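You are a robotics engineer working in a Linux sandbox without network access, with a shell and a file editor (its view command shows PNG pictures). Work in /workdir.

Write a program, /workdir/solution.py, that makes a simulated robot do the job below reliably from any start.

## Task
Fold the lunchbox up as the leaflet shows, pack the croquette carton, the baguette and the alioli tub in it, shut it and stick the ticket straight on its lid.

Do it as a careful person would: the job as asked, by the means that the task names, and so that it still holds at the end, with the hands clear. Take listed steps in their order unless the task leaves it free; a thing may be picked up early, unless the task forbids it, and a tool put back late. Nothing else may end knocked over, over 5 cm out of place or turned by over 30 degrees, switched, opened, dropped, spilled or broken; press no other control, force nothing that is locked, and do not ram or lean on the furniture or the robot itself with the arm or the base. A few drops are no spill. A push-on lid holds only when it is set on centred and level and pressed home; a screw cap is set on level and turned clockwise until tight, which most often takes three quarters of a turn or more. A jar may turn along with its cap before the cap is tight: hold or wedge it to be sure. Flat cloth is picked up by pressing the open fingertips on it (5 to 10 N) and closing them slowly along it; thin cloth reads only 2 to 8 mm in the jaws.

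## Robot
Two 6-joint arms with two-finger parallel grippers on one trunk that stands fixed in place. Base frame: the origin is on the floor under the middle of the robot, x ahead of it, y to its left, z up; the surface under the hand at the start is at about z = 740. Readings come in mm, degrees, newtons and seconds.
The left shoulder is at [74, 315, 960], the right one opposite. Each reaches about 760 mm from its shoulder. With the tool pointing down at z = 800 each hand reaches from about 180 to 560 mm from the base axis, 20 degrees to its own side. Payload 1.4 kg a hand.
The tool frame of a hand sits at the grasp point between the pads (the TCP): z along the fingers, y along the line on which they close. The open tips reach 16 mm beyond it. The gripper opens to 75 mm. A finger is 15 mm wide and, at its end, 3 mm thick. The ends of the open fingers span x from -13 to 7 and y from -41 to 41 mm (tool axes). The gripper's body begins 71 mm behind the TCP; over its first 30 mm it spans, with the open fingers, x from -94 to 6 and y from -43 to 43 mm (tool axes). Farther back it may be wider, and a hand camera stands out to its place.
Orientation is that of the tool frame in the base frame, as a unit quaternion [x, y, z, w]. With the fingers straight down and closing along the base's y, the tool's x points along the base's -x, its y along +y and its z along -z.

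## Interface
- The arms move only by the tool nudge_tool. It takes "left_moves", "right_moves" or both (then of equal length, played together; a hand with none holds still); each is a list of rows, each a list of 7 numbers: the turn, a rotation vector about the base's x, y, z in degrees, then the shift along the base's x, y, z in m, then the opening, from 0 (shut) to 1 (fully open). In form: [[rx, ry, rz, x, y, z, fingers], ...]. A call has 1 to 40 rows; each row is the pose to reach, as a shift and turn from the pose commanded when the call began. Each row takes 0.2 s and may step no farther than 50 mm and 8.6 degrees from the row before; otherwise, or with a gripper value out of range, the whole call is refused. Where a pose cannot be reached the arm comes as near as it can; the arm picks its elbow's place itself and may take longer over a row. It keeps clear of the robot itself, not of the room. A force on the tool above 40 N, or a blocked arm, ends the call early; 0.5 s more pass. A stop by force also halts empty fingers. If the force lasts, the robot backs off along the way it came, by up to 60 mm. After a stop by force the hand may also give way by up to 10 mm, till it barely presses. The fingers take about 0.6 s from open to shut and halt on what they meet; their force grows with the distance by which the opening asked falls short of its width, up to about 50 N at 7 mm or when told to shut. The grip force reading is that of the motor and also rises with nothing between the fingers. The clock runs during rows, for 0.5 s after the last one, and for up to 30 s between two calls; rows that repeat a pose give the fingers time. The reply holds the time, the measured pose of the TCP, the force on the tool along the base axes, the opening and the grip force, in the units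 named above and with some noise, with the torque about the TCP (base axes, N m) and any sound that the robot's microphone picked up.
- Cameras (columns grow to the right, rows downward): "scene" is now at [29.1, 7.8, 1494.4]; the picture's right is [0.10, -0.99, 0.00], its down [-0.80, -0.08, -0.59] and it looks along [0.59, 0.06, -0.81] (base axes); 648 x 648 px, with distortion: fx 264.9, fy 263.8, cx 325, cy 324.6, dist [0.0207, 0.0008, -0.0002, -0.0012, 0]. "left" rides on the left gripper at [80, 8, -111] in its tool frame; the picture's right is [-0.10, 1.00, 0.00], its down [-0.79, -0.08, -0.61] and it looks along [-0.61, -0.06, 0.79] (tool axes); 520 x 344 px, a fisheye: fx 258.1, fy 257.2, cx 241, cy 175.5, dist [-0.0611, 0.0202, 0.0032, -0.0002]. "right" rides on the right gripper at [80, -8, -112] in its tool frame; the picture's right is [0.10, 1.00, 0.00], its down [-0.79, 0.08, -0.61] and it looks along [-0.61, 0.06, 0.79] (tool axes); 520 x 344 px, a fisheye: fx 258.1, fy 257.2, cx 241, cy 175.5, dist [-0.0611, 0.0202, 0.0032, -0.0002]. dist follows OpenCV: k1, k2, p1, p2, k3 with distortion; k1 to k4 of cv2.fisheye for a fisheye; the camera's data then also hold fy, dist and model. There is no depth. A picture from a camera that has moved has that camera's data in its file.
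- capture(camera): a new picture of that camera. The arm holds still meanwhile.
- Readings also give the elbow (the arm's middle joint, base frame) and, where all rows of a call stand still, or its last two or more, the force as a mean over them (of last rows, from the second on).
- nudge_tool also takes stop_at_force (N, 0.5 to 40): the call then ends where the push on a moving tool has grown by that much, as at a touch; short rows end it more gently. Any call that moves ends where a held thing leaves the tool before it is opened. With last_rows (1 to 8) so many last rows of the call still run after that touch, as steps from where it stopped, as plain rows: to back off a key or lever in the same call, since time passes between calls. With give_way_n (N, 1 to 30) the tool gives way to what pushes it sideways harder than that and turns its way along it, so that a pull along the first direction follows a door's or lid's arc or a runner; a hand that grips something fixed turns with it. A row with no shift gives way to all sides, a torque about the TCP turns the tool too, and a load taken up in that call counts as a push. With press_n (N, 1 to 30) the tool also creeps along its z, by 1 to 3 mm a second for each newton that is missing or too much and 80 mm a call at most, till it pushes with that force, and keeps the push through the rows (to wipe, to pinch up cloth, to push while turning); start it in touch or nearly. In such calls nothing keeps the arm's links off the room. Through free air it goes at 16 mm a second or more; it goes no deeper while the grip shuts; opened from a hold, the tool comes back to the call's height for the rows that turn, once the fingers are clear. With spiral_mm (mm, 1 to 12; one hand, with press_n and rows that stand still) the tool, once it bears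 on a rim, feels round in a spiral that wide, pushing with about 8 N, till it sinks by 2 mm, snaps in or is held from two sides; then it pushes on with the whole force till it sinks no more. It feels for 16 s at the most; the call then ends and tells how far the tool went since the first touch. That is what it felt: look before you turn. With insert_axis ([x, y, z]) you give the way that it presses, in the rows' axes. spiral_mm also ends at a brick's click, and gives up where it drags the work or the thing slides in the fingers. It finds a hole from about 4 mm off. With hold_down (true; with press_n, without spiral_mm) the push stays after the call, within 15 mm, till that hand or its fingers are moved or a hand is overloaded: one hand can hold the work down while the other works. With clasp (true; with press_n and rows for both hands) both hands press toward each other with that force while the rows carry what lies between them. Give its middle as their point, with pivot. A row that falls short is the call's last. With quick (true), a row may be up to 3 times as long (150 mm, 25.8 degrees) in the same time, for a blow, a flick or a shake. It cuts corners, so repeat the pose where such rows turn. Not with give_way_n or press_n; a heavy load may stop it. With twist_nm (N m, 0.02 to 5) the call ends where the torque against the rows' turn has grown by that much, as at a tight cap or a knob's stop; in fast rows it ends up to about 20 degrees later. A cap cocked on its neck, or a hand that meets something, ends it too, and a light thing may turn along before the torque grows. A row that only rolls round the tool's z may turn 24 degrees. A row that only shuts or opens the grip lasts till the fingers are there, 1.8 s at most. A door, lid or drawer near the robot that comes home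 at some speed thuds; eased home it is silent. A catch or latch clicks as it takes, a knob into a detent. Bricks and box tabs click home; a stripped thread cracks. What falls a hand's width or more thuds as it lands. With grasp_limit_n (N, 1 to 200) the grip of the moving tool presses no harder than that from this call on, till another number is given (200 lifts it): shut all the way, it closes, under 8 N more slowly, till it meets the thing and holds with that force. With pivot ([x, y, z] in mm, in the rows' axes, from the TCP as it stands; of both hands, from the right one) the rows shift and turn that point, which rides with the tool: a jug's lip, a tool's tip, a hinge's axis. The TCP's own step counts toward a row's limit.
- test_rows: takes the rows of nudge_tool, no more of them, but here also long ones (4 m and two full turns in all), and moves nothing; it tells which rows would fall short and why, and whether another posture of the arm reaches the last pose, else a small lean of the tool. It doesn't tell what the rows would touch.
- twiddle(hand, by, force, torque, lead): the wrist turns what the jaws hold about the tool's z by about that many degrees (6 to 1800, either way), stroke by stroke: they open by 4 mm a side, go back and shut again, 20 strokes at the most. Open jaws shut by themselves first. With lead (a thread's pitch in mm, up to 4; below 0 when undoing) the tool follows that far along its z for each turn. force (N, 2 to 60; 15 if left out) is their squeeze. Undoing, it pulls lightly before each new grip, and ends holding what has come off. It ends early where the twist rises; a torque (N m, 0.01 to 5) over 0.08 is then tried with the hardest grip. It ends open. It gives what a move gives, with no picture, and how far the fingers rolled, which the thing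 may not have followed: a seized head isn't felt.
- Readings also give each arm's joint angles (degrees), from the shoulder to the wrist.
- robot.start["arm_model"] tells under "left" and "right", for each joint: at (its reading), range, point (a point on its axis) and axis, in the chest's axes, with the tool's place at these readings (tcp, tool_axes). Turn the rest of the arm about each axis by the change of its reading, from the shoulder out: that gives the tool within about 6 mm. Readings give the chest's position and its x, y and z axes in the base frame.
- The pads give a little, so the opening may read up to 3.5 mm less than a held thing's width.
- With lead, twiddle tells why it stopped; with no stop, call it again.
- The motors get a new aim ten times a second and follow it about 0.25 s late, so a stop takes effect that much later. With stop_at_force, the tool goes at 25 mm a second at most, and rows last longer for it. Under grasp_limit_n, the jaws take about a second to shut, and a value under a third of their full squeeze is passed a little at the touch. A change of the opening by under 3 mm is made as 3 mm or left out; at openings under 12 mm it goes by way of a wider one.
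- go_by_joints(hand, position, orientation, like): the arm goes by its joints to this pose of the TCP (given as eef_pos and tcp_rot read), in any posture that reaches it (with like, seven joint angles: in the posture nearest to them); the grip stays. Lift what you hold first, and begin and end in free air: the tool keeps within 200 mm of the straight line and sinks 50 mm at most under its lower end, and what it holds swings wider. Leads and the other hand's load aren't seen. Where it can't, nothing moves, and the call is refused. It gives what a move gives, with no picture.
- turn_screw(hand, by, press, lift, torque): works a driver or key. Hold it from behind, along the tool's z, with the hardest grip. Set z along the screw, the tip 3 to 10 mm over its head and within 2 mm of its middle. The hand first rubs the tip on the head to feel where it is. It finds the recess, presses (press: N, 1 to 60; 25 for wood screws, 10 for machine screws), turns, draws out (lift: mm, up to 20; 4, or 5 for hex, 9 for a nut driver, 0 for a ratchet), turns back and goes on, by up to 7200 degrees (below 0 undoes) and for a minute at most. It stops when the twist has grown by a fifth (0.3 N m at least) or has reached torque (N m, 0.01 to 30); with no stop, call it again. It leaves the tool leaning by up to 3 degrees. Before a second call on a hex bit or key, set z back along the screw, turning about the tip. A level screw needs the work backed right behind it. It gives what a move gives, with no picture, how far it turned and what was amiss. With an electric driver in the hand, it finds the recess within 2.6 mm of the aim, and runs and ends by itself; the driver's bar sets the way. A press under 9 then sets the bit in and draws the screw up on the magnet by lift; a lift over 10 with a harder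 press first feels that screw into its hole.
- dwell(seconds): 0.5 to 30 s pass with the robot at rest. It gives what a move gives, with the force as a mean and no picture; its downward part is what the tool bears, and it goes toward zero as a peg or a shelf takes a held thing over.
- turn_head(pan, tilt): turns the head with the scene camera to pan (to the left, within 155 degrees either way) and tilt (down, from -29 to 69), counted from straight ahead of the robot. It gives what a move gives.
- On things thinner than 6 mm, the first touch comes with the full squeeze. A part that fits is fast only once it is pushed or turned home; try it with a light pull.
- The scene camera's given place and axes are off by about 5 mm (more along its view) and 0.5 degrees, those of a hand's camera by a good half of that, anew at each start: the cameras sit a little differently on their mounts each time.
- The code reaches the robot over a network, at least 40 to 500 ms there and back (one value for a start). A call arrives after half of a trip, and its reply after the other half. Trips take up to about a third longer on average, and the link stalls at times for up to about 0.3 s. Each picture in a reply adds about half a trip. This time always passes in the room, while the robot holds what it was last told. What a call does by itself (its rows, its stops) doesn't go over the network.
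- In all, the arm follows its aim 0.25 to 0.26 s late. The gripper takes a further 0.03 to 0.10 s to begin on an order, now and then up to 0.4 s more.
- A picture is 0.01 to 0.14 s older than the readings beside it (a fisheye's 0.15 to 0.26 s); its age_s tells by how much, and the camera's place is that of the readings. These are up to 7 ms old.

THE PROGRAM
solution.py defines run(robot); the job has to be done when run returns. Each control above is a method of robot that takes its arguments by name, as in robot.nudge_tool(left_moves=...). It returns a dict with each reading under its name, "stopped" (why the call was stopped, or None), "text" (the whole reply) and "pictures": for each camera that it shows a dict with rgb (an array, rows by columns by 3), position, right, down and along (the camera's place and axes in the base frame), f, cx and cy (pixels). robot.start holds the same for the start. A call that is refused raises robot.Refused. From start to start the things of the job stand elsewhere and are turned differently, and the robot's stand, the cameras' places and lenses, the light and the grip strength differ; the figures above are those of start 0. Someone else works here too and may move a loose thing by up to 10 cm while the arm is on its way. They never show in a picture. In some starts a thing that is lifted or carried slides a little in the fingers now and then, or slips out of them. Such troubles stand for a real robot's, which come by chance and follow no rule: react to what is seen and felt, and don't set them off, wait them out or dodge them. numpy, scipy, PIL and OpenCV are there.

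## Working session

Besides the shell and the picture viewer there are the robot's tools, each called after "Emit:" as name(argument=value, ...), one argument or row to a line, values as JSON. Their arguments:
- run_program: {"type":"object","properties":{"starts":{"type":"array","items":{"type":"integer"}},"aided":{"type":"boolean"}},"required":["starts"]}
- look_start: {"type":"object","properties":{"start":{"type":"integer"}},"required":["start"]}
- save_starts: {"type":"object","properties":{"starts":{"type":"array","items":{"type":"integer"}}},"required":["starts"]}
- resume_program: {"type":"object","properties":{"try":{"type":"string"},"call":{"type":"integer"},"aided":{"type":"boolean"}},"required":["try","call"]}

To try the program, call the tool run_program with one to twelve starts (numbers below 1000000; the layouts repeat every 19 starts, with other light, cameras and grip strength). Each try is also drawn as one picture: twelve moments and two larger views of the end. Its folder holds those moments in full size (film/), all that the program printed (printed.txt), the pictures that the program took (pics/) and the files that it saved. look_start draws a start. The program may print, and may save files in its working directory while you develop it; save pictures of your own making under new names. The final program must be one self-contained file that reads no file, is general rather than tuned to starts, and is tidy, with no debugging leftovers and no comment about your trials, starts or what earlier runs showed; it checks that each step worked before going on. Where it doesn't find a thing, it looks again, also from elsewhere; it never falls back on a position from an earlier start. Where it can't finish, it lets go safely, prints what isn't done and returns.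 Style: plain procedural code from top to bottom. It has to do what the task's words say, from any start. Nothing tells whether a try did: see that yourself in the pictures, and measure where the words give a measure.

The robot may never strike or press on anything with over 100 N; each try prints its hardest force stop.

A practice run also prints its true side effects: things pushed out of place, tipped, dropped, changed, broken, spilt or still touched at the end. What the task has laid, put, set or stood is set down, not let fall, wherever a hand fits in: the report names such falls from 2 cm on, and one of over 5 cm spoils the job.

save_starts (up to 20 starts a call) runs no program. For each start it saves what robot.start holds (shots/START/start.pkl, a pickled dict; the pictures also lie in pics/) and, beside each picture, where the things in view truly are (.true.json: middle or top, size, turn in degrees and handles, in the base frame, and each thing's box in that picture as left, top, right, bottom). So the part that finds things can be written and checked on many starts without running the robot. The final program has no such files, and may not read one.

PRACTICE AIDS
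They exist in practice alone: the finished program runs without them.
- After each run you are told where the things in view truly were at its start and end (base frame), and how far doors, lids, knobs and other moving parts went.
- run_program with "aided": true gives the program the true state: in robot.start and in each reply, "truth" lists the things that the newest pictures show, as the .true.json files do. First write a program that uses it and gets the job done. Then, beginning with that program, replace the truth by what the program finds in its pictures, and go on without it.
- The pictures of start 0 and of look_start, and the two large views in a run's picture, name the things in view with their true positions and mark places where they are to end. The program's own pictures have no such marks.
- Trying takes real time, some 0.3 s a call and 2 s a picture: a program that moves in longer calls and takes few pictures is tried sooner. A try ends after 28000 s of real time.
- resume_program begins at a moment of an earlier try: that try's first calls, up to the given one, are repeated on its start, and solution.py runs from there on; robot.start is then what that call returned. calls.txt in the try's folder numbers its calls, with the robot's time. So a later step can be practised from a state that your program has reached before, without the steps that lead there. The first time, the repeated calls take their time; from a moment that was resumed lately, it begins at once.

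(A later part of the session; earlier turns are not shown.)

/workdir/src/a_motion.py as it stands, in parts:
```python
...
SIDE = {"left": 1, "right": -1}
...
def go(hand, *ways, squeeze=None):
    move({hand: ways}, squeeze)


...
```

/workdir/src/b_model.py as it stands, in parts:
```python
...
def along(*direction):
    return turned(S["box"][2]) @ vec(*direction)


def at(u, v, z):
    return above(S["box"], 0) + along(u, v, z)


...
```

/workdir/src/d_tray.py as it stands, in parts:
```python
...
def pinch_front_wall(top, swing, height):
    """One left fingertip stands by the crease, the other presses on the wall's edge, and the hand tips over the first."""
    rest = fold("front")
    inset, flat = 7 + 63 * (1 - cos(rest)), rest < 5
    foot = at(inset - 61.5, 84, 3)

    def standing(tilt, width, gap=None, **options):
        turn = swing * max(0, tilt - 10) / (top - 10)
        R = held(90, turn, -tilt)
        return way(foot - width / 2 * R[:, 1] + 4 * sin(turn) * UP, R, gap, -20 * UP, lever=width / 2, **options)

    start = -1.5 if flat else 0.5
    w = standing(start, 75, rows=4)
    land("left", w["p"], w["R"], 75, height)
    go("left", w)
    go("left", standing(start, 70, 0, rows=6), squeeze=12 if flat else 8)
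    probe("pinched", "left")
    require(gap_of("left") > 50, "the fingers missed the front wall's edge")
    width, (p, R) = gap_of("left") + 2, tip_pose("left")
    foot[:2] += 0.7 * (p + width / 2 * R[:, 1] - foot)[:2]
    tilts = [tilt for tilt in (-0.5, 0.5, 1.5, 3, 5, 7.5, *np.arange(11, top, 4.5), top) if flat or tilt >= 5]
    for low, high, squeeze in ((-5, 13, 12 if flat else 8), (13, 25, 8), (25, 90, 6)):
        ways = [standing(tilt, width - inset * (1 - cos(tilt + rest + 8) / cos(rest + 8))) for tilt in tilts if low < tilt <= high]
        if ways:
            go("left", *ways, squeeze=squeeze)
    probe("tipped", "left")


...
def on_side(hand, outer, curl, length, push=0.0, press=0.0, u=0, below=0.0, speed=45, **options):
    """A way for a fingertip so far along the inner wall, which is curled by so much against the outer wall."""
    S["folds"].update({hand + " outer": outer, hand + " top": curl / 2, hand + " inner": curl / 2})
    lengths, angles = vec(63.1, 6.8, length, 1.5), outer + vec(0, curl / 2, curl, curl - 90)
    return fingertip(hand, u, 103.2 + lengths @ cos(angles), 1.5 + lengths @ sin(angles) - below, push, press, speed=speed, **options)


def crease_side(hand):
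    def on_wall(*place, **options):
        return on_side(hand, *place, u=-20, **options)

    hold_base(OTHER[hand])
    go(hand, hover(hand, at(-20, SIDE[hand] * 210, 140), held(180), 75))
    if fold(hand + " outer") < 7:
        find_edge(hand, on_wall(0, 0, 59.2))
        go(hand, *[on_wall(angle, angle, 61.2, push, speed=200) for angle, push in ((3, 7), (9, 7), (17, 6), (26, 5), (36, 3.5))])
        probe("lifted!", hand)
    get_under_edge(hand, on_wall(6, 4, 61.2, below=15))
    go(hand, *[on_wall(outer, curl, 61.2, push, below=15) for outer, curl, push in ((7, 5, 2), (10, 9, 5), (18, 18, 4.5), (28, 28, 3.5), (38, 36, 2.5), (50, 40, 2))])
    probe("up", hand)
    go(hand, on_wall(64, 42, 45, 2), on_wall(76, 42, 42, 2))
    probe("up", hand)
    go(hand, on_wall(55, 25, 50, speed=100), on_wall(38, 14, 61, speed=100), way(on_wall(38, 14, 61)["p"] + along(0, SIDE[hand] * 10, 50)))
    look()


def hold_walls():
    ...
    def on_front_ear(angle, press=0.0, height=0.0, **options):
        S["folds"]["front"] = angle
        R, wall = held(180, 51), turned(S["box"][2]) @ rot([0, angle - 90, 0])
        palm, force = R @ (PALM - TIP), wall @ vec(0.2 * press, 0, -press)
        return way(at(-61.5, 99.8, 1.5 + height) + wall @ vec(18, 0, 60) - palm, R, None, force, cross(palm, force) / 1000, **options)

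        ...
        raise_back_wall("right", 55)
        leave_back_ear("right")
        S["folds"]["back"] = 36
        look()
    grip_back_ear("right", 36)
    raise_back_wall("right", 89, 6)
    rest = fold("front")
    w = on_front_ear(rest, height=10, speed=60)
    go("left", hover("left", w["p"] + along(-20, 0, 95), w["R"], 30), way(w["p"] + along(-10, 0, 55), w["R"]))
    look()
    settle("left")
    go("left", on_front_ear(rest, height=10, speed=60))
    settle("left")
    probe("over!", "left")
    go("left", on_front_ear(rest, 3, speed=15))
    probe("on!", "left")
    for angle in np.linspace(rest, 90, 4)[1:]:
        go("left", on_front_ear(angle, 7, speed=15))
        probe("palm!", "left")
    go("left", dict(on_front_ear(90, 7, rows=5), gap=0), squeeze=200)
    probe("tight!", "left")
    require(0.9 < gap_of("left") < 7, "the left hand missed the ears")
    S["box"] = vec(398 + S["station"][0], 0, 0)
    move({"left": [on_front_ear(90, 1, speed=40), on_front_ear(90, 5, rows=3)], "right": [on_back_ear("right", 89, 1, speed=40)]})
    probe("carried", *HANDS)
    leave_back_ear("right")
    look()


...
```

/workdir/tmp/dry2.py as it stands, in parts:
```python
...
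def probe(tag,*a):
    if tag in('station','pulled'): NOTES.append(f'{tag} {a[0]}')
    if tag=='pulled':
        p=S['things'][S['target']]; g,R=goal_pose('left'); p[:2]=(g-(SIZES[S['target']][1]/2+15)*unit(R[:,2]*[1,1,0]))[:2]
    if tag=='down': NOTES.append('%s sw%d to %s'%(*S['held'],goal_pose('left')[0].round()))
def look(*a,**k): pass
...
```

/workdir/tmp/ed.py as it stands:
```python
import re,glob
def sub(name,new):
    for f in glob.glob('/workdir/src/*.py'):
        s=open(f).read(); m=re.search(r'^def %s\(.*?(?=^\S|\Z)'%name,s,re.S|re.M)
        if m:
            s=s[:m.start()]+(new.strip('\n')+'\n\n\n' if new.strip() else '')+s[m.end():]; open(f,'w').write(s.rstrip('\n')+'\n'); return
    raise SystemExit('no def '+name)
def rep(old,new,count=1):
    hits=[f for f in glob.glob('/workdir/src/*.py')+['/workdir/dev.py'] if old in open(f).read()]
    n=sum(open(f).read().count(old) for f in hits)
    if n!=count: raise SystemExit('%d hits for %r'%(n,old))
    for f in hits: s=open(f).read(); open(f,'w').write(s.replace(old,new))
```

Emit:
run_program(
  starts=[5,1,2],
  aided=true,
)

```text
start 5: the program ran to its end; ended at 486 s after 440 calls; force stops 3, the hardest at 47 N; side effects: menu box left back ear is still touched; menu box left front ear is still touched; picture: runs/073_start5/film.png
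truly, at the start (base frame, mm): lunchbox middle [352.0, 15.0, 741.0], turned -94.0 degrees; croquette carton middle [649.0, 225.0, 756.0], turned -86.0 degrees; lunchbox inside top [356.0, 14.0, 743.0], turned -94.0 degrees; baguette middle [661.0, 354.0, 755.0], turned 151.0 degrees; alioli tub middle [465.0, 390.0, 762.0], turned 42.0 degrees; ticket middle [598.0, -298.0, 815.0], turned -98.0 degrees; lunchbox left inner wall middle [365.0, 218.0, 741.0], turned to 0.0 degrees (shut 90.0, open 0.0); lunchbox right front ear middle [252.0, -107.0, 741.0], turned to -0.0 degrees (shut 90.0, open 0.0); lunchbox left wall top middle [363.0, 184.0, 741.0], turned to 0.0 degrees (shut 90.0, open 0.0); lunchbox left outer wall middle [361.0, 149.0, 741.0], turned to 0.0 degrees (shut 90.0, open 0.0); lunchbox front wall middle [260.0, 21.0, 741.0], turned to 0.0 degrees (shut 90.0, open 0.0); lunchbox right outer wall middle [343.0, -120.0, 741.0], turned to 0.0 degrees (shut 90.0, open 0.0); lunchbox right wall top middle [341.0, -155.0, 741.0], turned to 0.0 degrees (shut 90.0, open 0.0); lunchbox left back ear middle [452.0, 136.0, 741.0], turned to 0.0 degrees (shut 90.0, open 0.0); lunchbox left front ear middle [269.0, 148.0, 741.0], turned to -0.0 degrees (shut 90.0, open 0.0); lunchbox right inner wall middle [339.0, -189.0, 741.0], turned to 0.0 degrees (shut 90.0, open 0.0)
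truly, at the end (base frame, mm): lunchbox middle [393.0, -3.0, 743.0], turned -88.0 degrees; croquette carton middle [649.0, 225.0, 756.0], turned -86.0 degrees; lunchbox inside top [397.0, -3.0, 744.0], turned -88.0 degrees; baguette middle [661.0, 354.0, 755.0], turned 151.0 degrees; alioli tub middle [465.0, 390.0, 762.0], turned 42.0 degrees; ticket middle [598.0, -298.0, 815.0], turned -98.0 degrees; lunchbox left back ear middle [425.0, 99.0, 773.0], turned to 88.6 degrees (shut 90.0, open 0.0); lunchbox right inner wall middle [400.0, -207.0, 746.0], turned to -0.2 degrees (shut 90.0, open 0.0); lunchbox left outer wall middle [389.0, 132.0, 742.0], turned to 0.9 degrees (shut 90.0, open 0.0); lunchbox left front ear middle [355.0, 98.0, 772.0], turned to 87.2 degrees (shut 90.0, open 0.0); lunchbox left wall top middle [388.0, 167.0, 742.0], turned to 0.1 degrees (shut 90.0, open 0.0); lunchbox right wall top middle [399.0, -173.0, 746.0], turned to -0.3 degrees (shut 90.0, open 0.0); lunchbox left lid wing middle [455.0, 116.0, 865.0], turned to 0.0 degrees (shut 90.0, open 0.0); lunchbox back wall middle [456.0, 0.0, 775.0], turned to 88.0 degrees (shut 90.0, open 0.0); lunchbox left inner wall middle [387.0, 201.0, 742.0], turned to -0.2 degrees (shut 90.0, open 0.0); lunchbox right outer wall middle [398.0, -138.0, 745.0], turned to 0.5 degrees (shut 90.0, open 0.0)
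truly, parts that move: lunchbox left inner wall turns from 90 (shut) to 0 (open) degrees: 0 at the start, -0.4 to 0 on the way, -0.2 at the end; lunchbox right front ear turns from 90 (shut) to 0 (open) degrees: -0 at the start, -6.6 to 169.3 on the way, 85.3 at the end; lunchbox left wall top turns from 90 (shut) to 0 (open) degrees: 0 at the start, -0.4 to 0.1 on the way, 0.1 at the end; lunchbox left outer wall turns from 90 (shut) to 0 (open) degrees: 0 at the start, 0 to 0.9 on the way, 0.9 at the end; lunchbox front wall turns from 90 (shut) to 0 (open) degrees: 0 at the start, 0 to 138.8 on the way, 89 at the end; lunchbox right outer wall turns from 90 (shut) to 0 (open) degrees: 0 at the start, 0 to 0.8 on the way, 0.5 at the end; lunchbox right wall top turns from 90 (shut) to 0 (open) degrees: 0 at the start, -0.4 to 0 on the way, -0.3 at the end; lunchbox left back ear turns from 90 (shut) to 0 (open) degrees: 0 at the start, 0 to 172 on the way, 88.6 at the end
#302 close the right side: a hand was stopped on its way
#371 close the right side: a hand was stopped on its way
#440 close the right side: a hand was stopped on its way
END enough 12

start 1: the program ran to its end; ended at 861 s after 560 calls; force stops 0; side effects: menu box left front ear is still touched; menu box left back ear is still touched; menu box right side is still touched; menu box right inner is still touched; picture: runs/073_start1/film.png
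truly, at the start (base frame, mm): lunchbox middle [303.0, 20.0, 741.0], turned -99.0 degrees; croquette carton middle [639.0, 238.0, 756.0], turned -94.0 degrees; lunchbox inside top [307.0, 20.0, 743.0], turned -99.0 degrees; baguette middle [487.0, 228.0, 755.0], turned -50.0 degrees; alioli tub middle [265.0, 286.0, 762.0], turned 88.0 degrees; ticket middle [371.0, -409.0, 815.0], turned -100.0 degrees; lunchbox right outer wall middle [282.0, -113.0, 741.0], turned to 0.0 degrees (shut 90.0, open 0.0); lunchbox right front ear middle [193.0, -91.0, 741.0], turned to -0.0 degrees (shut 90.0, open 0.0); lunchbox left outer wall middle [323.0, 154.0, 741.0], turned to 0.0 degrees (shut 90.0, open 0.0); lunchbox left wall top middle [329.0, 188.0, 741.0], turned to 0.0 degrees (shut 90.0, open 0.0); lunchbox front wall middle [211.0, 35.0, 741.0], turned to 0.0 degrees (shut 90.0, open 0.0); lunchbox right wall top middle [277.0, -147.0, 741.0], turned to 0.0 degrees (shut 90.0, open 0.0); lunchbox left front ear middle [232.0, 160.0, 741.0], turned to -0.0 degrees (shut 90.0, open 0.0); lunchbox left inner wall middle [334.0, 222.0, 741.0], turned to 0.0 degrees (shut 90.0, open 0.0); lunchbox right back ear middle [374.0, -119.0, 741.0], turned to 0.0 degrees (shut 90.0, open 0.0); lunchbox right inner wall middle [272.0, -181.0, 741.0], turned to 0.0 degrees (shut 90.0, open 0.0)
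truly, at the end (base frame, mm): lunchbox middle [407.0, 9.0, 741.0], turned -93.0 degrees; croquette carton middle [639.0, 238.0, 756.0], turned -94.0 degrees; lunchbox inside top [411.0, 9.0, 743.0], turned -93.0 degrees; baguette middle [501.0, 364.0, 755.0], turned 1.0 degrees; alioli tub middle [375.0, 326.0, 762.0], turned 4.0 degrees; ticket middle [371.0, -409.0, 815.0], turned -100.0 degrees; lunchbox right inner wall middle [402.0, -88.0, 773.0], turned to 89.8 degrees (shut 90.0, open 0.0); lunchbox right outer wall middle [402.0, -94.0, 773.0], turned to 89.6 degrees (shut 90.0, open 0.0); lunchbox right wall top middle [402.0, -91.0, 804.0], turned to 90.6 degrees (shut 90.0, open 0.0); lunchbox right front ear middle [368.0, -89.0, 772.0], turned to 89.5 degrees (shut 90.0, open 0.0); lunchbox left back ear middle [446.0, 107.0, 772.0], turned to 89.9 degrees (shut 90.0, open 0.0); lunchbox left front ear middle [378.0, 111.0, 772.0], turned to 89.9 degrees (shut 90.0, open 0.0); lunchbox left outer wall middle [414.0, 142.0, 751.0], turned to 17.0 degrees (shut 90.0, open 0.0); lunchbox left wall top middle [415.0, 172.0, 763.0], turned to 80.0 degrees (shut 90.0, open 0.0); lunchbox left inner wall middle [415.0, 164.0, 797.0], turned to 7.4 degrees (shut 90.0, open 0.0); lunchbox right lid wing middle [463.0, -109.0, 865.0], turned to 0.0 degrees (shut 90.0, open 0.0)
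truly, parts that move: lunchbox right outer wall turns from 90 (shut) to 0 (open) degrees: 0 at the start, 0 to 90.4 on the way, 89.6 at the end; lunchbox right front ear turns from 90 (shut) to 0 (open) degrees: -0 at the start, -7.6 to 172 on the way, 89.5 at the end; lunchbox left outer wall turns from 90 (shut) to 0 (open) degrees: 0 at the start, 0 to 89 on the way, 17 at the end; lunchbox left wall top turns from 90 (shut) to 0 (open) degrees: 0 at the start, 0 to 144.9 on the way, 80 at the end; lunchbox front wall turns from 90 (shut) to 0 (open) degrees: 0 at the start, 0 to 139.5 on the way, 90 at the end; lunchbox right wall top turns from 90 (shut) to 0 (open) degrees: 0 at the start, 0 to 98.7 on the way, 90.6 at the end; lunchbox left front ear turns from 90 (shut) to 0 (open) degrees: -0 at the start, -7.6 to 172 on the way, 89.9 at the end; lunchbox left inner wall turns from 90 (shut) to 0 (open) degrees: 0 at the start, -21.8 to 57.1 on the way, 7.4 at the end
#465 close the left side: the left side would not close
#513 close the left side: the left side would not close
#560 close the left side: the left side would not close
END enough 13

start 2: the program ran to its end; ended at 731 s after 602 calls; force stops 0; side effects: menu box right front ear is still touched; menu box right back ear is still touched; menu box left back ear is still touched; menu box left front ear is still touched; menu box right inner is still touched; picture: runs/073_start2/film.png
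truly, at the start (base frame, mm): lunchbox middle [408.0, 12.0, 741.0], turned -111.0 degrees; croquette carton middle [725.0, 191.0, 756.0], turned 180.0 degrees; lunchbox inside top [412.0, 11.0, 743.0], turned -111.0 degrees; baguette middle [525.0, 315.0, 755.0], turned -71.0 degrees; alioli tub middle [739.0, 339.0, 762.0], turned -168.0 degrees; ticket middle [731.0, -395.0, 815.0], turned -125.0 degrees; lunchbox right front ear middle [277.0, -74.0, 741.0], turned to -0.0 degrees (shut 90.0, open 0.0); lunchbox right outer wall middle [360.0, -114.0, 741.0], turned to 0.0 degrees (shut 90.0, open 0.0); lunchbox right wall top middle [348.0, -147.0, 741.0], turned to 0.0 degrees (shut 90.0, open 0.0); lunchbox front wall middle [322.0, 45.0, 741.0], turned to 0.0 degrees (shut 90.0, open 0.0); lunchbox right inner wall middle [336.0, -179.0, 741.0], turned to 0.0 degrees (shut 90.0, open 0.0); lunchbox right back ear middle [449.0, -140.0, 741.0], turned to 0.0 degrees (shut 90.0, open 0.0); lunchbox back wall middle [495.0, -21.0, 741.0], turned to -0.0 degrees (shut 90.0, open 0.0); lunchbox left front ear middle [368.0, 164.0, 741.0], turned to -0.0 degrees (shut 90.0, open 0.0); lunchbox left outer wall middle [456.0, 138.0, 741.0], turned to 0.0 degrees (shut 90.0, open 0.0); lunchbox right lid wing middle [540.0, -162.0, 741.0], turned to 0.0 degrees (shut 90.0, open 0.0)
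truly, at the end (base frame, mm): lunchbox middle [392.0, 5.0, 741.0], turned -90.0 degrees; croquette carton middle [725.0, 191.0, 756.0], turned 180.0 degrees; lunchbox inside top [396.0, 5.0, 743.0], turned -90.0 degrees; baguette middle [499.0, 322.0, 755.0], turned 1.0 degrees; alioli tub middle [739.0, 339.0, 762.0], turned -168.0 degrees; ticket middle [731.0, -395.0, 815.0], turned -125.0 degrees; lunchbox left back ear middle [427.0, 105.0, 773.0], turned to 89.9 degrees (shut 90.0, open 0.0); lunchbox right back ear middle [428.0, -94.0, 773.0], turned to 90.9 degrees (shut 90.0, open 0.0); lunchbox right outer wall middle [392.0, -127.0, 754.0], turned to 23.5 degrees (shut 90.0, open 0.0); lunchbox right front ear middle [357.0, -95.0, 773.0], turned to 91.0 degrees (shut 90.0, open 0.0); lunchbox left outer wall middle [391.0, 140.0, 742.0], turned to 0.2 degrees (shut 90.0, open 0.0); lunchbox left front ear middle [356.0, 104.0, 773.0], turned to 90.6 degrees (shut 90.0, open 0.0); lunchbox right inner wall middle [392.0, -150.0, 799.0], turned to 82.8 degrees (shut 90.0, open 0.0); lunchbox right wall top middle [393.0, -159.0, 768.0], turned to 5.9 degrees (shut 90.0, open 0.0); lunchbox left wall top middle [391.0, 175.0, 742.0], turned to -0.1 degrees (shut 90.0, open 0.0); lunchbox back wall middle [455.0, 5.0, 773.0], turned to 86.9 degrees (shut 90.0, open 0.0)
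truly, parts that move: lunchbox right front ear turns from 90 (shut) to 0 (open) degrees: -0 at the start, -6.4 to 172 on the way, 91 at the end; lunchbox right outer wall turns from 90 (shut) to 0 (open) degrees: 0 at the start, 0 to 53.2 on the way, 23.5 at the end; lunchbox right wall top turns from 90 (shut) to 0 (open) degrees: 0 at the start, 0 to 17.7 on the way, 5.9 at the end; lunchbox front wall turns from 90 (shut) to 0 (open) degrees: 0 at the start, 0 to 138.7 on the way, 87.9 at the end; lunchbox right inner wall turns from 90 (shut) to 0 (open) degrees: 0 at the start, -0.7 to 154.4 on the way, 82.8 at the end; lunchbox right back ear turns from 90 (shut) to 0 (open) degrees: 0 at the start, 0 to 172 on the way, 90.9 at the end; lunchbox back wall turns from 90 (shut) to 0 (open) degrees: -0 at the start, -0 to 89.8 on the way, 86.9 at the end; lunchbox left front ear turns from 90 (shut) to 0 (open) degrees: -0 at the start, -6.4 to 172 on the way, 90.6 at the end
#405 close the right side: the right side would not close
#507 close the right side: the right side would not close
#602 close the right side: the right side would not close
END enough 12
```

```bash
cd /workdir; grep -h '!!' runs/073*/log.txt | sort | uniq -c; python3 tmp/lg.py '073_start1' 4,5 9 'lifted|up ' ; python3 tmp/lg.py '073*' 10,11 9 'edge|lifted|up ' ; python3 tmp/lg.py '073_start1' 12 32; python3 tmp/lg.py '073_start[25]' 12 7 '!'
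```

```text
      3 !! close the left side: the left side would not close
      3 !! close the right side: a hand was stopped on its way
      3 !! close the right side: the right side would not close
## 073_start1
lifted #113 l [86,83,59]e[-2,-10,7] r2F[-1,2,-1] g 74.9 | LBE66
up #115 l [87,66,45]e[-1,-6,-1] r2F[-5,4,0] g 74.9 | LBE82
lifted #137 r [86,-89,55]e[-2,4,3] r1F[-3,-4,4] g 74.9 | RBE61 LBE.
up #139 r [87,-67,46]e[-1,5,0] r1F[-4,-3,0] g 74.5 | RBE83
## 073_start1
edge #279 l [-20,195,5]e[0,0,1] r1F[-1,8,2] g 74.9 | back34 front72
lifted! #280 l [-10,118,111]e[10,-23,5] r6F[1,-1,-1] g 74.9 | LT4
up #285 l [-20,100,107]e[0,-10,1] r2F[-4,3,0] g 74.9 | LO4 LT23
up #286 l [-18,49,112]e[2,-13,1] r3F[-4,2,-1] g 74.9 | LT.
edge #307 r [-20,-195,5]e[0,0,1] r0F[-1,-9,1] g 74.9 | LT23
lifted! #308 r [-9,-117,112]e[11,24,6] r6F[1,-1,-2] g 74.9 | RT4
up #313 r [-18,-103,109]e[2,8,3] r2F[-2,-5,0] g 74.9 | RI16 RO35 RT53
up #314 r [-18,-54,114]e[2,8,3] r2F[-3,-3,0] g 74.9 | RO59 RT56
## 073_start2
edge #276 l [-21,194,5]e[-1,-1,1] r1F[1,8,2] g 75.0 | back35 front72
lifted! #277 l [-10,119,110]e[10,-22,4] r6F[0,-1,-1] g 75.0 |
up #282 l [-19,95,109]e[0,-15,2] r4F[-4,2,0] g 75.0 |
up #283 l [-20,47,114]e[0,-15,3] r3F[-4,2,0] g 75.0 |
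edge #302 r [-20,-195,4]e[0,0,0] r0F[-3,-10,2] g 75.0 |
lifted! #303 r [-9,-118,111]e[11,24,5] r6F[0,0,-2] g 75.0 | RT2
up #308 r [-19,-94,110]e[1,16,3] r4F[-3,-2,0] g 75.0 |
up #309 r [-20,-47,114]e[0,15,2] r3F[-5,-2,-1] g 75.0 | RT.
## 073_start5
edge #205 l [-20,194,5]e[0,-1,1] r0F[-2,8,1] g 75.0 | [0,-2,0] back35 front71 LFE86 RFE86
lifted! #206 l [-9,118,110]e[11,-23,4] r6F[1,0,-2] g 74.7 | [0,-2,0]
up #211 l [-19,95,110]e[1,-15,3] r4F[-3,2,-1] g 74.7 | [0,-2,0]
up #212 l [-20,46,115]e[0,-16,4] r4F[-3,3,-1] g 74.7 | [0,-2,0]
edge #233 r [-19,-193,5]e[2,2,1] r1F[-2,-9,2] g 75.0 |
lifted! #234 r [-9,-118,109]e[11,23,4] r6F[-1,1,-1] g 75.0 |
up #239 r [-19,-95,109]e[1,15,3] r4F[-3,-2,0] g 75.0 |
up #240 r [-20,-47,115]e[0,15,4] r3F[-2,-2,0] g 75.0 |
## 073_start1
===== 12 close the right side #319
look e25 #326 [367,1,-1] back34 front72 LI2 LO4 LT23 RI5 RO26 RT28
gripped #333 r [72,-99,44]e[0,0,-1] r0F[-2,-1,-1] g 2.0 | [1,0,0] front. LO. LT.
raised #334 r [29,-100,33]e[-3,-1,-2] r1F[1,0,6] g 2.0 | [-1,0,-1] back88 front72 LI.
look e26 #339 [366,1,-2] moved [0,0,-1] LI2 LO4 LT23
over! #345 l [7,100,24]e[0,0,-1] r0F[0,0,-1] g 30.4 | back. front.
on! #349 l [11,98,19]e[4,-1,5] r1F[-2,3,7] g 30.4 | LFE93
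palm! #353 l [19,99,18]e[6,-1,4] r2F[-1,1,7] g 30.4 |
palm! #357 l [25,99,15]e[5,-1,2] r1F[-1,1,7] g 30.4 |
palm! #361 l [28,100,14]e[2,0,2] r1F[-5,1,11] g 30.4 |
tight! #365 l [29,99,14]e[3,-1,2] r0F[1,2,9] g 2.0 | [0,1,0] back89 LFE.
carried #369 l [26,100,14]e[0,0,2] r0F[-3,1,10] g 2.0 r [31,-100,33]e[-1,-1,-2] r1F[-4,-1,3] g 2.0 | [-3,-1,1]
look e33 #374 [394,-1,1] moved [-3,-1,1] front90
roll 20 #386 r [12,-144,87]e[-2,0,-1] r1F[0,-1,0] g 0.0 | RI8 RO49 RT40 LI. back. front.
roll 28 #389 r [16,-115,99]e[2,2,2] r1F[-2,-1,1] g 0.0 | RO67
roll 40 #392 r [12,-94,95]e[-2,1,-1] r1F[-1,-1,0] g 19.9 | RO82 RT46
roll 65 #394 r [13,-100,81]e[-1,-8,-4] r1F[-2,-3,2] g 44.9 | RI11 RO90 RT55
roll 90 #396 r [13,-99,67]e[-1,-5,-4] r1F[-1,-1,3] g 59.7 | RT81
roll 115 #398 r [9,-86,55]e[-5,6,0] r2F[1,-2,1] g 53.4 | RT98
roll 140 #400 r [16,-90,42]e[2,2,2] r0F[0,2,4] g 37.8 | RI34
roll 150 #402 r [18,-90,33]e[4,2,4] r1F[-1,1,4] g 34.7 | LI2 RI45
roll 158 #404 r [15,-92,18]e[1,0,-1] r0F[1,1,3] g 32.0 | RI59
squeezed #405 r [16,-100,17]e[2,0,3] r1F[0,1,4] g 8.6 | [2,1,0] RI107 RT73
>> #407 heard: click, click
pressed #407 r [13,-101,13]e[-1,-1,-1] r1F[1,-1,15] g 9.4 | [2,1,0] RI100 RT80
pressed #408 r [9,-102,7]e[-5,-2,-7] r1F[2,-1,18] g 9.4 | [2,1,0]
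look e34 #414 [395,0,1] moved [2,1,0] back88 front90
tip press #418 r [-21,-103,59]e[-9,-3,-8] r2F[2,1,27] g 0.0 | RI90 RT91 back. front.
look e35 #423 [396,0,1] back88 front90
## 073_start2
over! #341 l [6,101,24]e[0,1,-1] r0F[1,0,-1] g 29.8 | RT2
on! #345 l [11,98,20]e[5,-2,6] r2F[-2,2,6] g 30.0 | back89 LFE94
palm! #349 l [19,99,18]e[6,-1,4] r1F[-2,0,6] g 29.8 |
palm! #353 l [24,99,16]e[5,-1,3] r1F[-1,1,6] g 29.8 |
palm! #357 l [28,99,13]e[2,-1,2] r1F[-6,2,13] g 30.0 |
tight! #361 l [29,99,13]e[3,-1,2] r1F[0,0,8] g 2.1 | LFE.
!! close the right side: the right side would not close
## 073_start5
over! #272 l [5,101,24]e[0,1,0] r0F[1,-2,-3] g 29.7 | back88 LFE86 RFE86
on! #276 l [11,100,20]e[5,0,5] r1F[-1,2,6] g 30.0 | LFE.
palm! #280 l [19,100,18]e[6,0,4] r1F[-2,0,7] g 29.7 |
palm! #284 l [24,99,16]e[5,0,3] r1F[-1,1,6] g 29.7 |
palm! #288 l [28,99,14]e[2,0,2] r1F[-3,2,9] g 29.7 |
tight! #292 l [29,101,14]e[3,1,2] r0F[2,-1,8] g 2.1 |
!! close the right side: a hand was stopped on its way
```

```bash
cd /workdir && python3 - <<'E'
import sys; sys.path.insert(0,'tmp'); from ed import *
rep('return on_side(hand, *place, u=-20, **options)','return on_side(hand, *place, u=-4, **options)')
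rep('at(-20, SIDE[hand] * 210, 140)','at(-4, SIDE[hand] * 210, 140)')
rep('speed=200) for angle, push in ((3, 7), (9, 7), (17, 6), (26, 5), (36, 3.5))','speed=120) for angle, push in ((3, 7), (9, 6), (17, 4.5), (26, 3.5), (36, 2.5))')
rep('''    probe("over!", "left")\n''','')
rep('''    go("left", on_front_ear(rest, 3, speed=15))
    probe("on!", "left")
    for angle in np.linspace(rest, 90, 4)[1:]:
        go("left", on_front_ear(angle, 7, speed=15))
        probe("palm!", "left")
''','''    go("left", on_front_ear(rest, 3, speed=15), *[on_front_ear(angle, 7, speed=12) for angle in np.linspace(rest, 90, 4)], on_front_ear(90, 7, rows=3))
''')
rep('probe("tight!"','probe("tight"')
rep('''    go("left", on_front_ear(rest, height=10, speed=60))
''','''    go("left", w)
''')
rep('''w["p"] + along(-10, 0, 55), w["R"]))
    look()
''','''w["p"] + along(-10, 0, 55), w["R"]))
    look()
    w = on_front_ear(rest, height=10, speed=60)
''')
E
python3 mk.py --cheat look,survey,things,spot --trouble 2 --cached && python3 tmp/mock.py 9 | tail -1; cat src/e_pack.py
```

```text
9 1040.0000000000007


# ---------------------------------------------------------------- the food

# The squeeze that each bears, how high the fingertips take it, its place in the box, and the hand's lean there.
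FOODS = {"baguette": dict(squeeze=3.5, height=9, place=(32, -16), lean=15),
         "croquette carton": dict(squeeze=7, height=21, place=(-17, -28), lean=-3),
         "alioli tub": dict(squeeze=7, height=30, place=(-12, 57), lean=0)}


def from_shoulder(p):
    return norm(p[:2] - S["left"]["points"][0][:2])


def others_on_table(name):
    return [other for other in FOODS if other != name and other not in S["packed"]]


def fits(name, p, R, gap):
    """Whether the left hand gets there without touching the robot, the lunchbox or other food."""
    cloud = (np.concatenate(hand_shapes(gap)) - TIP) @ R.T + p
    rims = box_rims(panel_frames(S["box"], S["folds"]))
    return (posture("left", p, R) is not None and posture("left", p - 45 * R[:, 2] + 25 * UP, R) is not None
            and np.all((cloud[:, 0] > 200) | (cloud[:, 2] > 875)) and cloud[:, 2].min() > TABLE
            and np.all(norm(rims[rims[:, 2] > TABLE + 8, None] - cloud) > 10)
            and all(distance_to(other, cloud) > 3 for other in others_on_table(name)))


def grasp_pose(name, bottom, camera, swing, lean=0):
    R = attitude(camera, swing, lean)
    return bottom + (FOODS[name]["height"] + 4 * sin(swing)) * UP - 9 * sin(swing) * vec(cos(camera), sin(camera), 0), R


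def plan_grasp(name):
    """The azimuth, swing and gap with which the left hand can take the food, or None."""
    p, yaw = above(S["things"][name], 0), S["things"][name][2]
    turns = [0, -30, 30, -60, 60, -90, 90] if name == "alioli tub" else sorted((wrapped(yaw + k - bearing("left", p)) for k in (0, 180)), key=abs)
    for gap in (75, SIZES[name][1] + 14):
        for swing in (*range(12, 55, 6), 0):
            for turn in turns:
                if fits(name, *grasp_pose(name, p, bearing("left", p) + turn, swing), gap):
                    return bearing("left", p) + turn, swing, gap
    return None


def pull_nearer(name):
    """Hooks two fingertips behind the food and draws it toward the shoulder; False if they cannot get there."""
    p, yaw = above(S["things"][name], 14), S["things"][name][2]
    camera = bearing("left", p) + (0 if name == "alioli tub" else wrapped(yaw + 90 - bearing("left", p), 180))
    pull = vec(cos(camera), sin(camera), 0)
    behind = p - (SIZES[name][1] / 2 + 32) * pull
    swing = next((a for a in range(24, 55, 3) if fits(name, behind, attitude(camera, a), 45)), None)
    if swing is None or from_shoulder(p) < 520:
        return False
    R = attitude(camera, swing)
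    go("left", *travel("left", above(behind + 50 * pull, 130), R, 45), hover("left", behind + 45 * UP, R, speed=100), squeeze=200)
    spot(name)
    settle("left")
    go("left", way(behind, R, speed=40))
    settle("left")
    probe("behind", "left")
    goal = behind + (from_shoulder(p) - 475) * vec(cos(bearing("left", p)), sin(bearing("left", p)), 0)
    R = attitude(camera, 24)
    go("left", *[hover("left", p, R, speed=45) for p in np.linspace(behind, goal, 5)[1:]])
    probe("pulled", "left")
    go("left", hover("left", goal - 8 * pull + 30 * UP, R, speed=60), hover("left", above(goal, 130), R))
    return True


def shut_gently(name):
    for _ in range(7):
        before = gap_of("left")
        go("left", way(gap=0, rows=4), squeeze=FOODS[name]["squeeze"])
        if before - gap_of("left") < 1:
            return


def holds(name):
    return gap_of("left") > 0.55 * SIZES[name][1]


def pick(name, may_clear=True):
    """Takes the food up in the left hand and tells the hand's swing."""
    for _ in range(4):
        find_things()
        plan = plan_grasp(name)
        if plan:
            break
        if not pull_nearer(name):
            require(may_clear and others_on_table(name), "the " + name + " is out of reach")
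            set_aside(min(others_on_table(name), key=lambda other: distance_to(other, above(S["things"][name], 0))), False)
    require(plan, "the " + name + " is out of reach")
    camera, swing, gap = plan
    p, R = grasp_pose(name, above(S["things"][name], 0), camera, swing)
    go("left", *travel("left", above(p - 60 * R[:, 2], 140), R, gap), way(p - 45 * R[:, 2] + 30 * UP, R), squeeze=200)
    yaw = S["things"][name][2]
    spot(name)
    p, R = grasp_pose(name, above(S["things"][name], 0), camera + wrapped(S["things"][name][2] - yaw, 180), swing)
    for back, speed in ((35, 60), (18, 40), (0, 30)):
        go("left", way(p - back * R[:, 2], R, speed=speed))
        settle("left")
    shut_gently(name)
    probe("gripped", "left")
    require(holds(name), "the fingers missed the " + name)
    S["held"] = (name, swing)
    go("left", way(p + 25 * UP, speed=40), hover("left", p + 55 * UP - 25 * R[:, 2] * (1, 1, 0), R, speed=80))
    probe("lifted", "left")
    return swing


def carry(p, R):
    go("left", *travel("left", p, R, speed=130))
    require(holds(S["held"][0]), "the " + S["held"][0] + " slipped out of the fingers")


def set_down(p, R):
    settle("left")
    probe("above", "left")
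    follow("left", way(p + UP, R, 0, speed=30), limit=2, stride=18)
    probe("down", "left")
    S["held"] = None
    go("left", way(gap=gap_of("left") + 6, rows=3), squeeze=200)
    go("left", way(p - 25 * R[:, 2], speed=30), way(p - 75 * R[:, 2], speed=80), way(above(p - 75 * R[:, 2], 130)))
    probe("left", "left")


def footprint():
    """The rims of the blank all along its way from where it lies to where it is folded."""
    boxes = [*np.linspace(S["box"], vec(325, 0, 0) + S["station"], 12), *np.linspace(vec(325, 0, 0), vec(405, 0, 0), 4) + S["station"]]
    return np.concatenate([box_rims(panel_frames(box, {"back": 35 * (k > 12)})) for k, box in enumerate(boxes)])


def put_on_table():
    """Sets the held food down on a free place near the left arm."""
    name, swing = S["held"]
    rims = box_rims(panel_frames(S["box"], S["folds"])) if fold("left outer") > 70 else footprint()
    best = (-1, None)
    for y in range(240, 461, 20):
        for x in range(500, 319, -30):
            outline = block(-SIZES[name] / 2, SIZES[name] / 2, 9) + vec(x, y, TABLE + 20)
            S["things"][name] = vec(x, y, 0)
            room = min([35, distance_to(name, rims)] + [distance_to(other, outline) for other in others_on_table(name)])
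            if room > best[0] and fits(name, *grasp_pose(name, vec(x, y, TABLE), 180, swing), 75):
                best = (room, vec(x, y, 0))
    require(best[0] > 0, "there is no room for the " + name)
    S["things"][name] = best[1]
    p, R = grasp_pose(name, above(best[1], 0), 180, swing)
    carry(above(p, goal_pose("left")[0][2] - TABLE), R)
    set_down(p, R)


def set_aside(name, may_clear=True):
    pick(name, may_clear)
    put_on_table()


def in_the_way():
    rims = footprint()
    return sorted((name for name in FOODS if distance_to(name, rims) < 28), key=lambda name: from_shoulder(S["things"][name]))


def clear_table():
    """Chooses where to fold, clear of the robot and the feeder, and moves the food that lies there."""
    find_things()
    offsets = [(true_chain(hand, q)[0] - chain(hand, q)[0])[0] for hand in HANDS for q in [posture(hand, vec(350, 0, 760), attitude(180))]]
    for y in range(0, 41, 10):
        S["station"] = vec(max(offsets[0] - 2, offsets[1] - 10, -5), y, 0)
        if distance_to("feeder", box_rims(panel_frames(vec(400, 0, 0) + S["station"], {}))) > 40:
            break
    probe("station", S["station"], offsets)
    for name in in_the_way():
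        if name in in_the_way():
            set_aside(name)
    find_things()


def pack(name):
    swing = pick(name)
    if swing > 30:
        put_on_table()
        swing = pick(name)
    go("left", hover("left", above(goal_pose("left")[0], 100), speed=100))
    carry(at(-15, 215, 110), held(90, swing))
    look()
    p, R = grasp_pose(name, at(*FOODS[name]["place"], 3), S["box"][2] + 90, swing, FOODS[name]["lean"])
    carry(above(p, 110), R)
    go("left", way(p + 68 * UP, speed=80))
    set_down(p, R)
    S["packed"].append(name)
    go("left", way(at(-20, 200, 150)))
```

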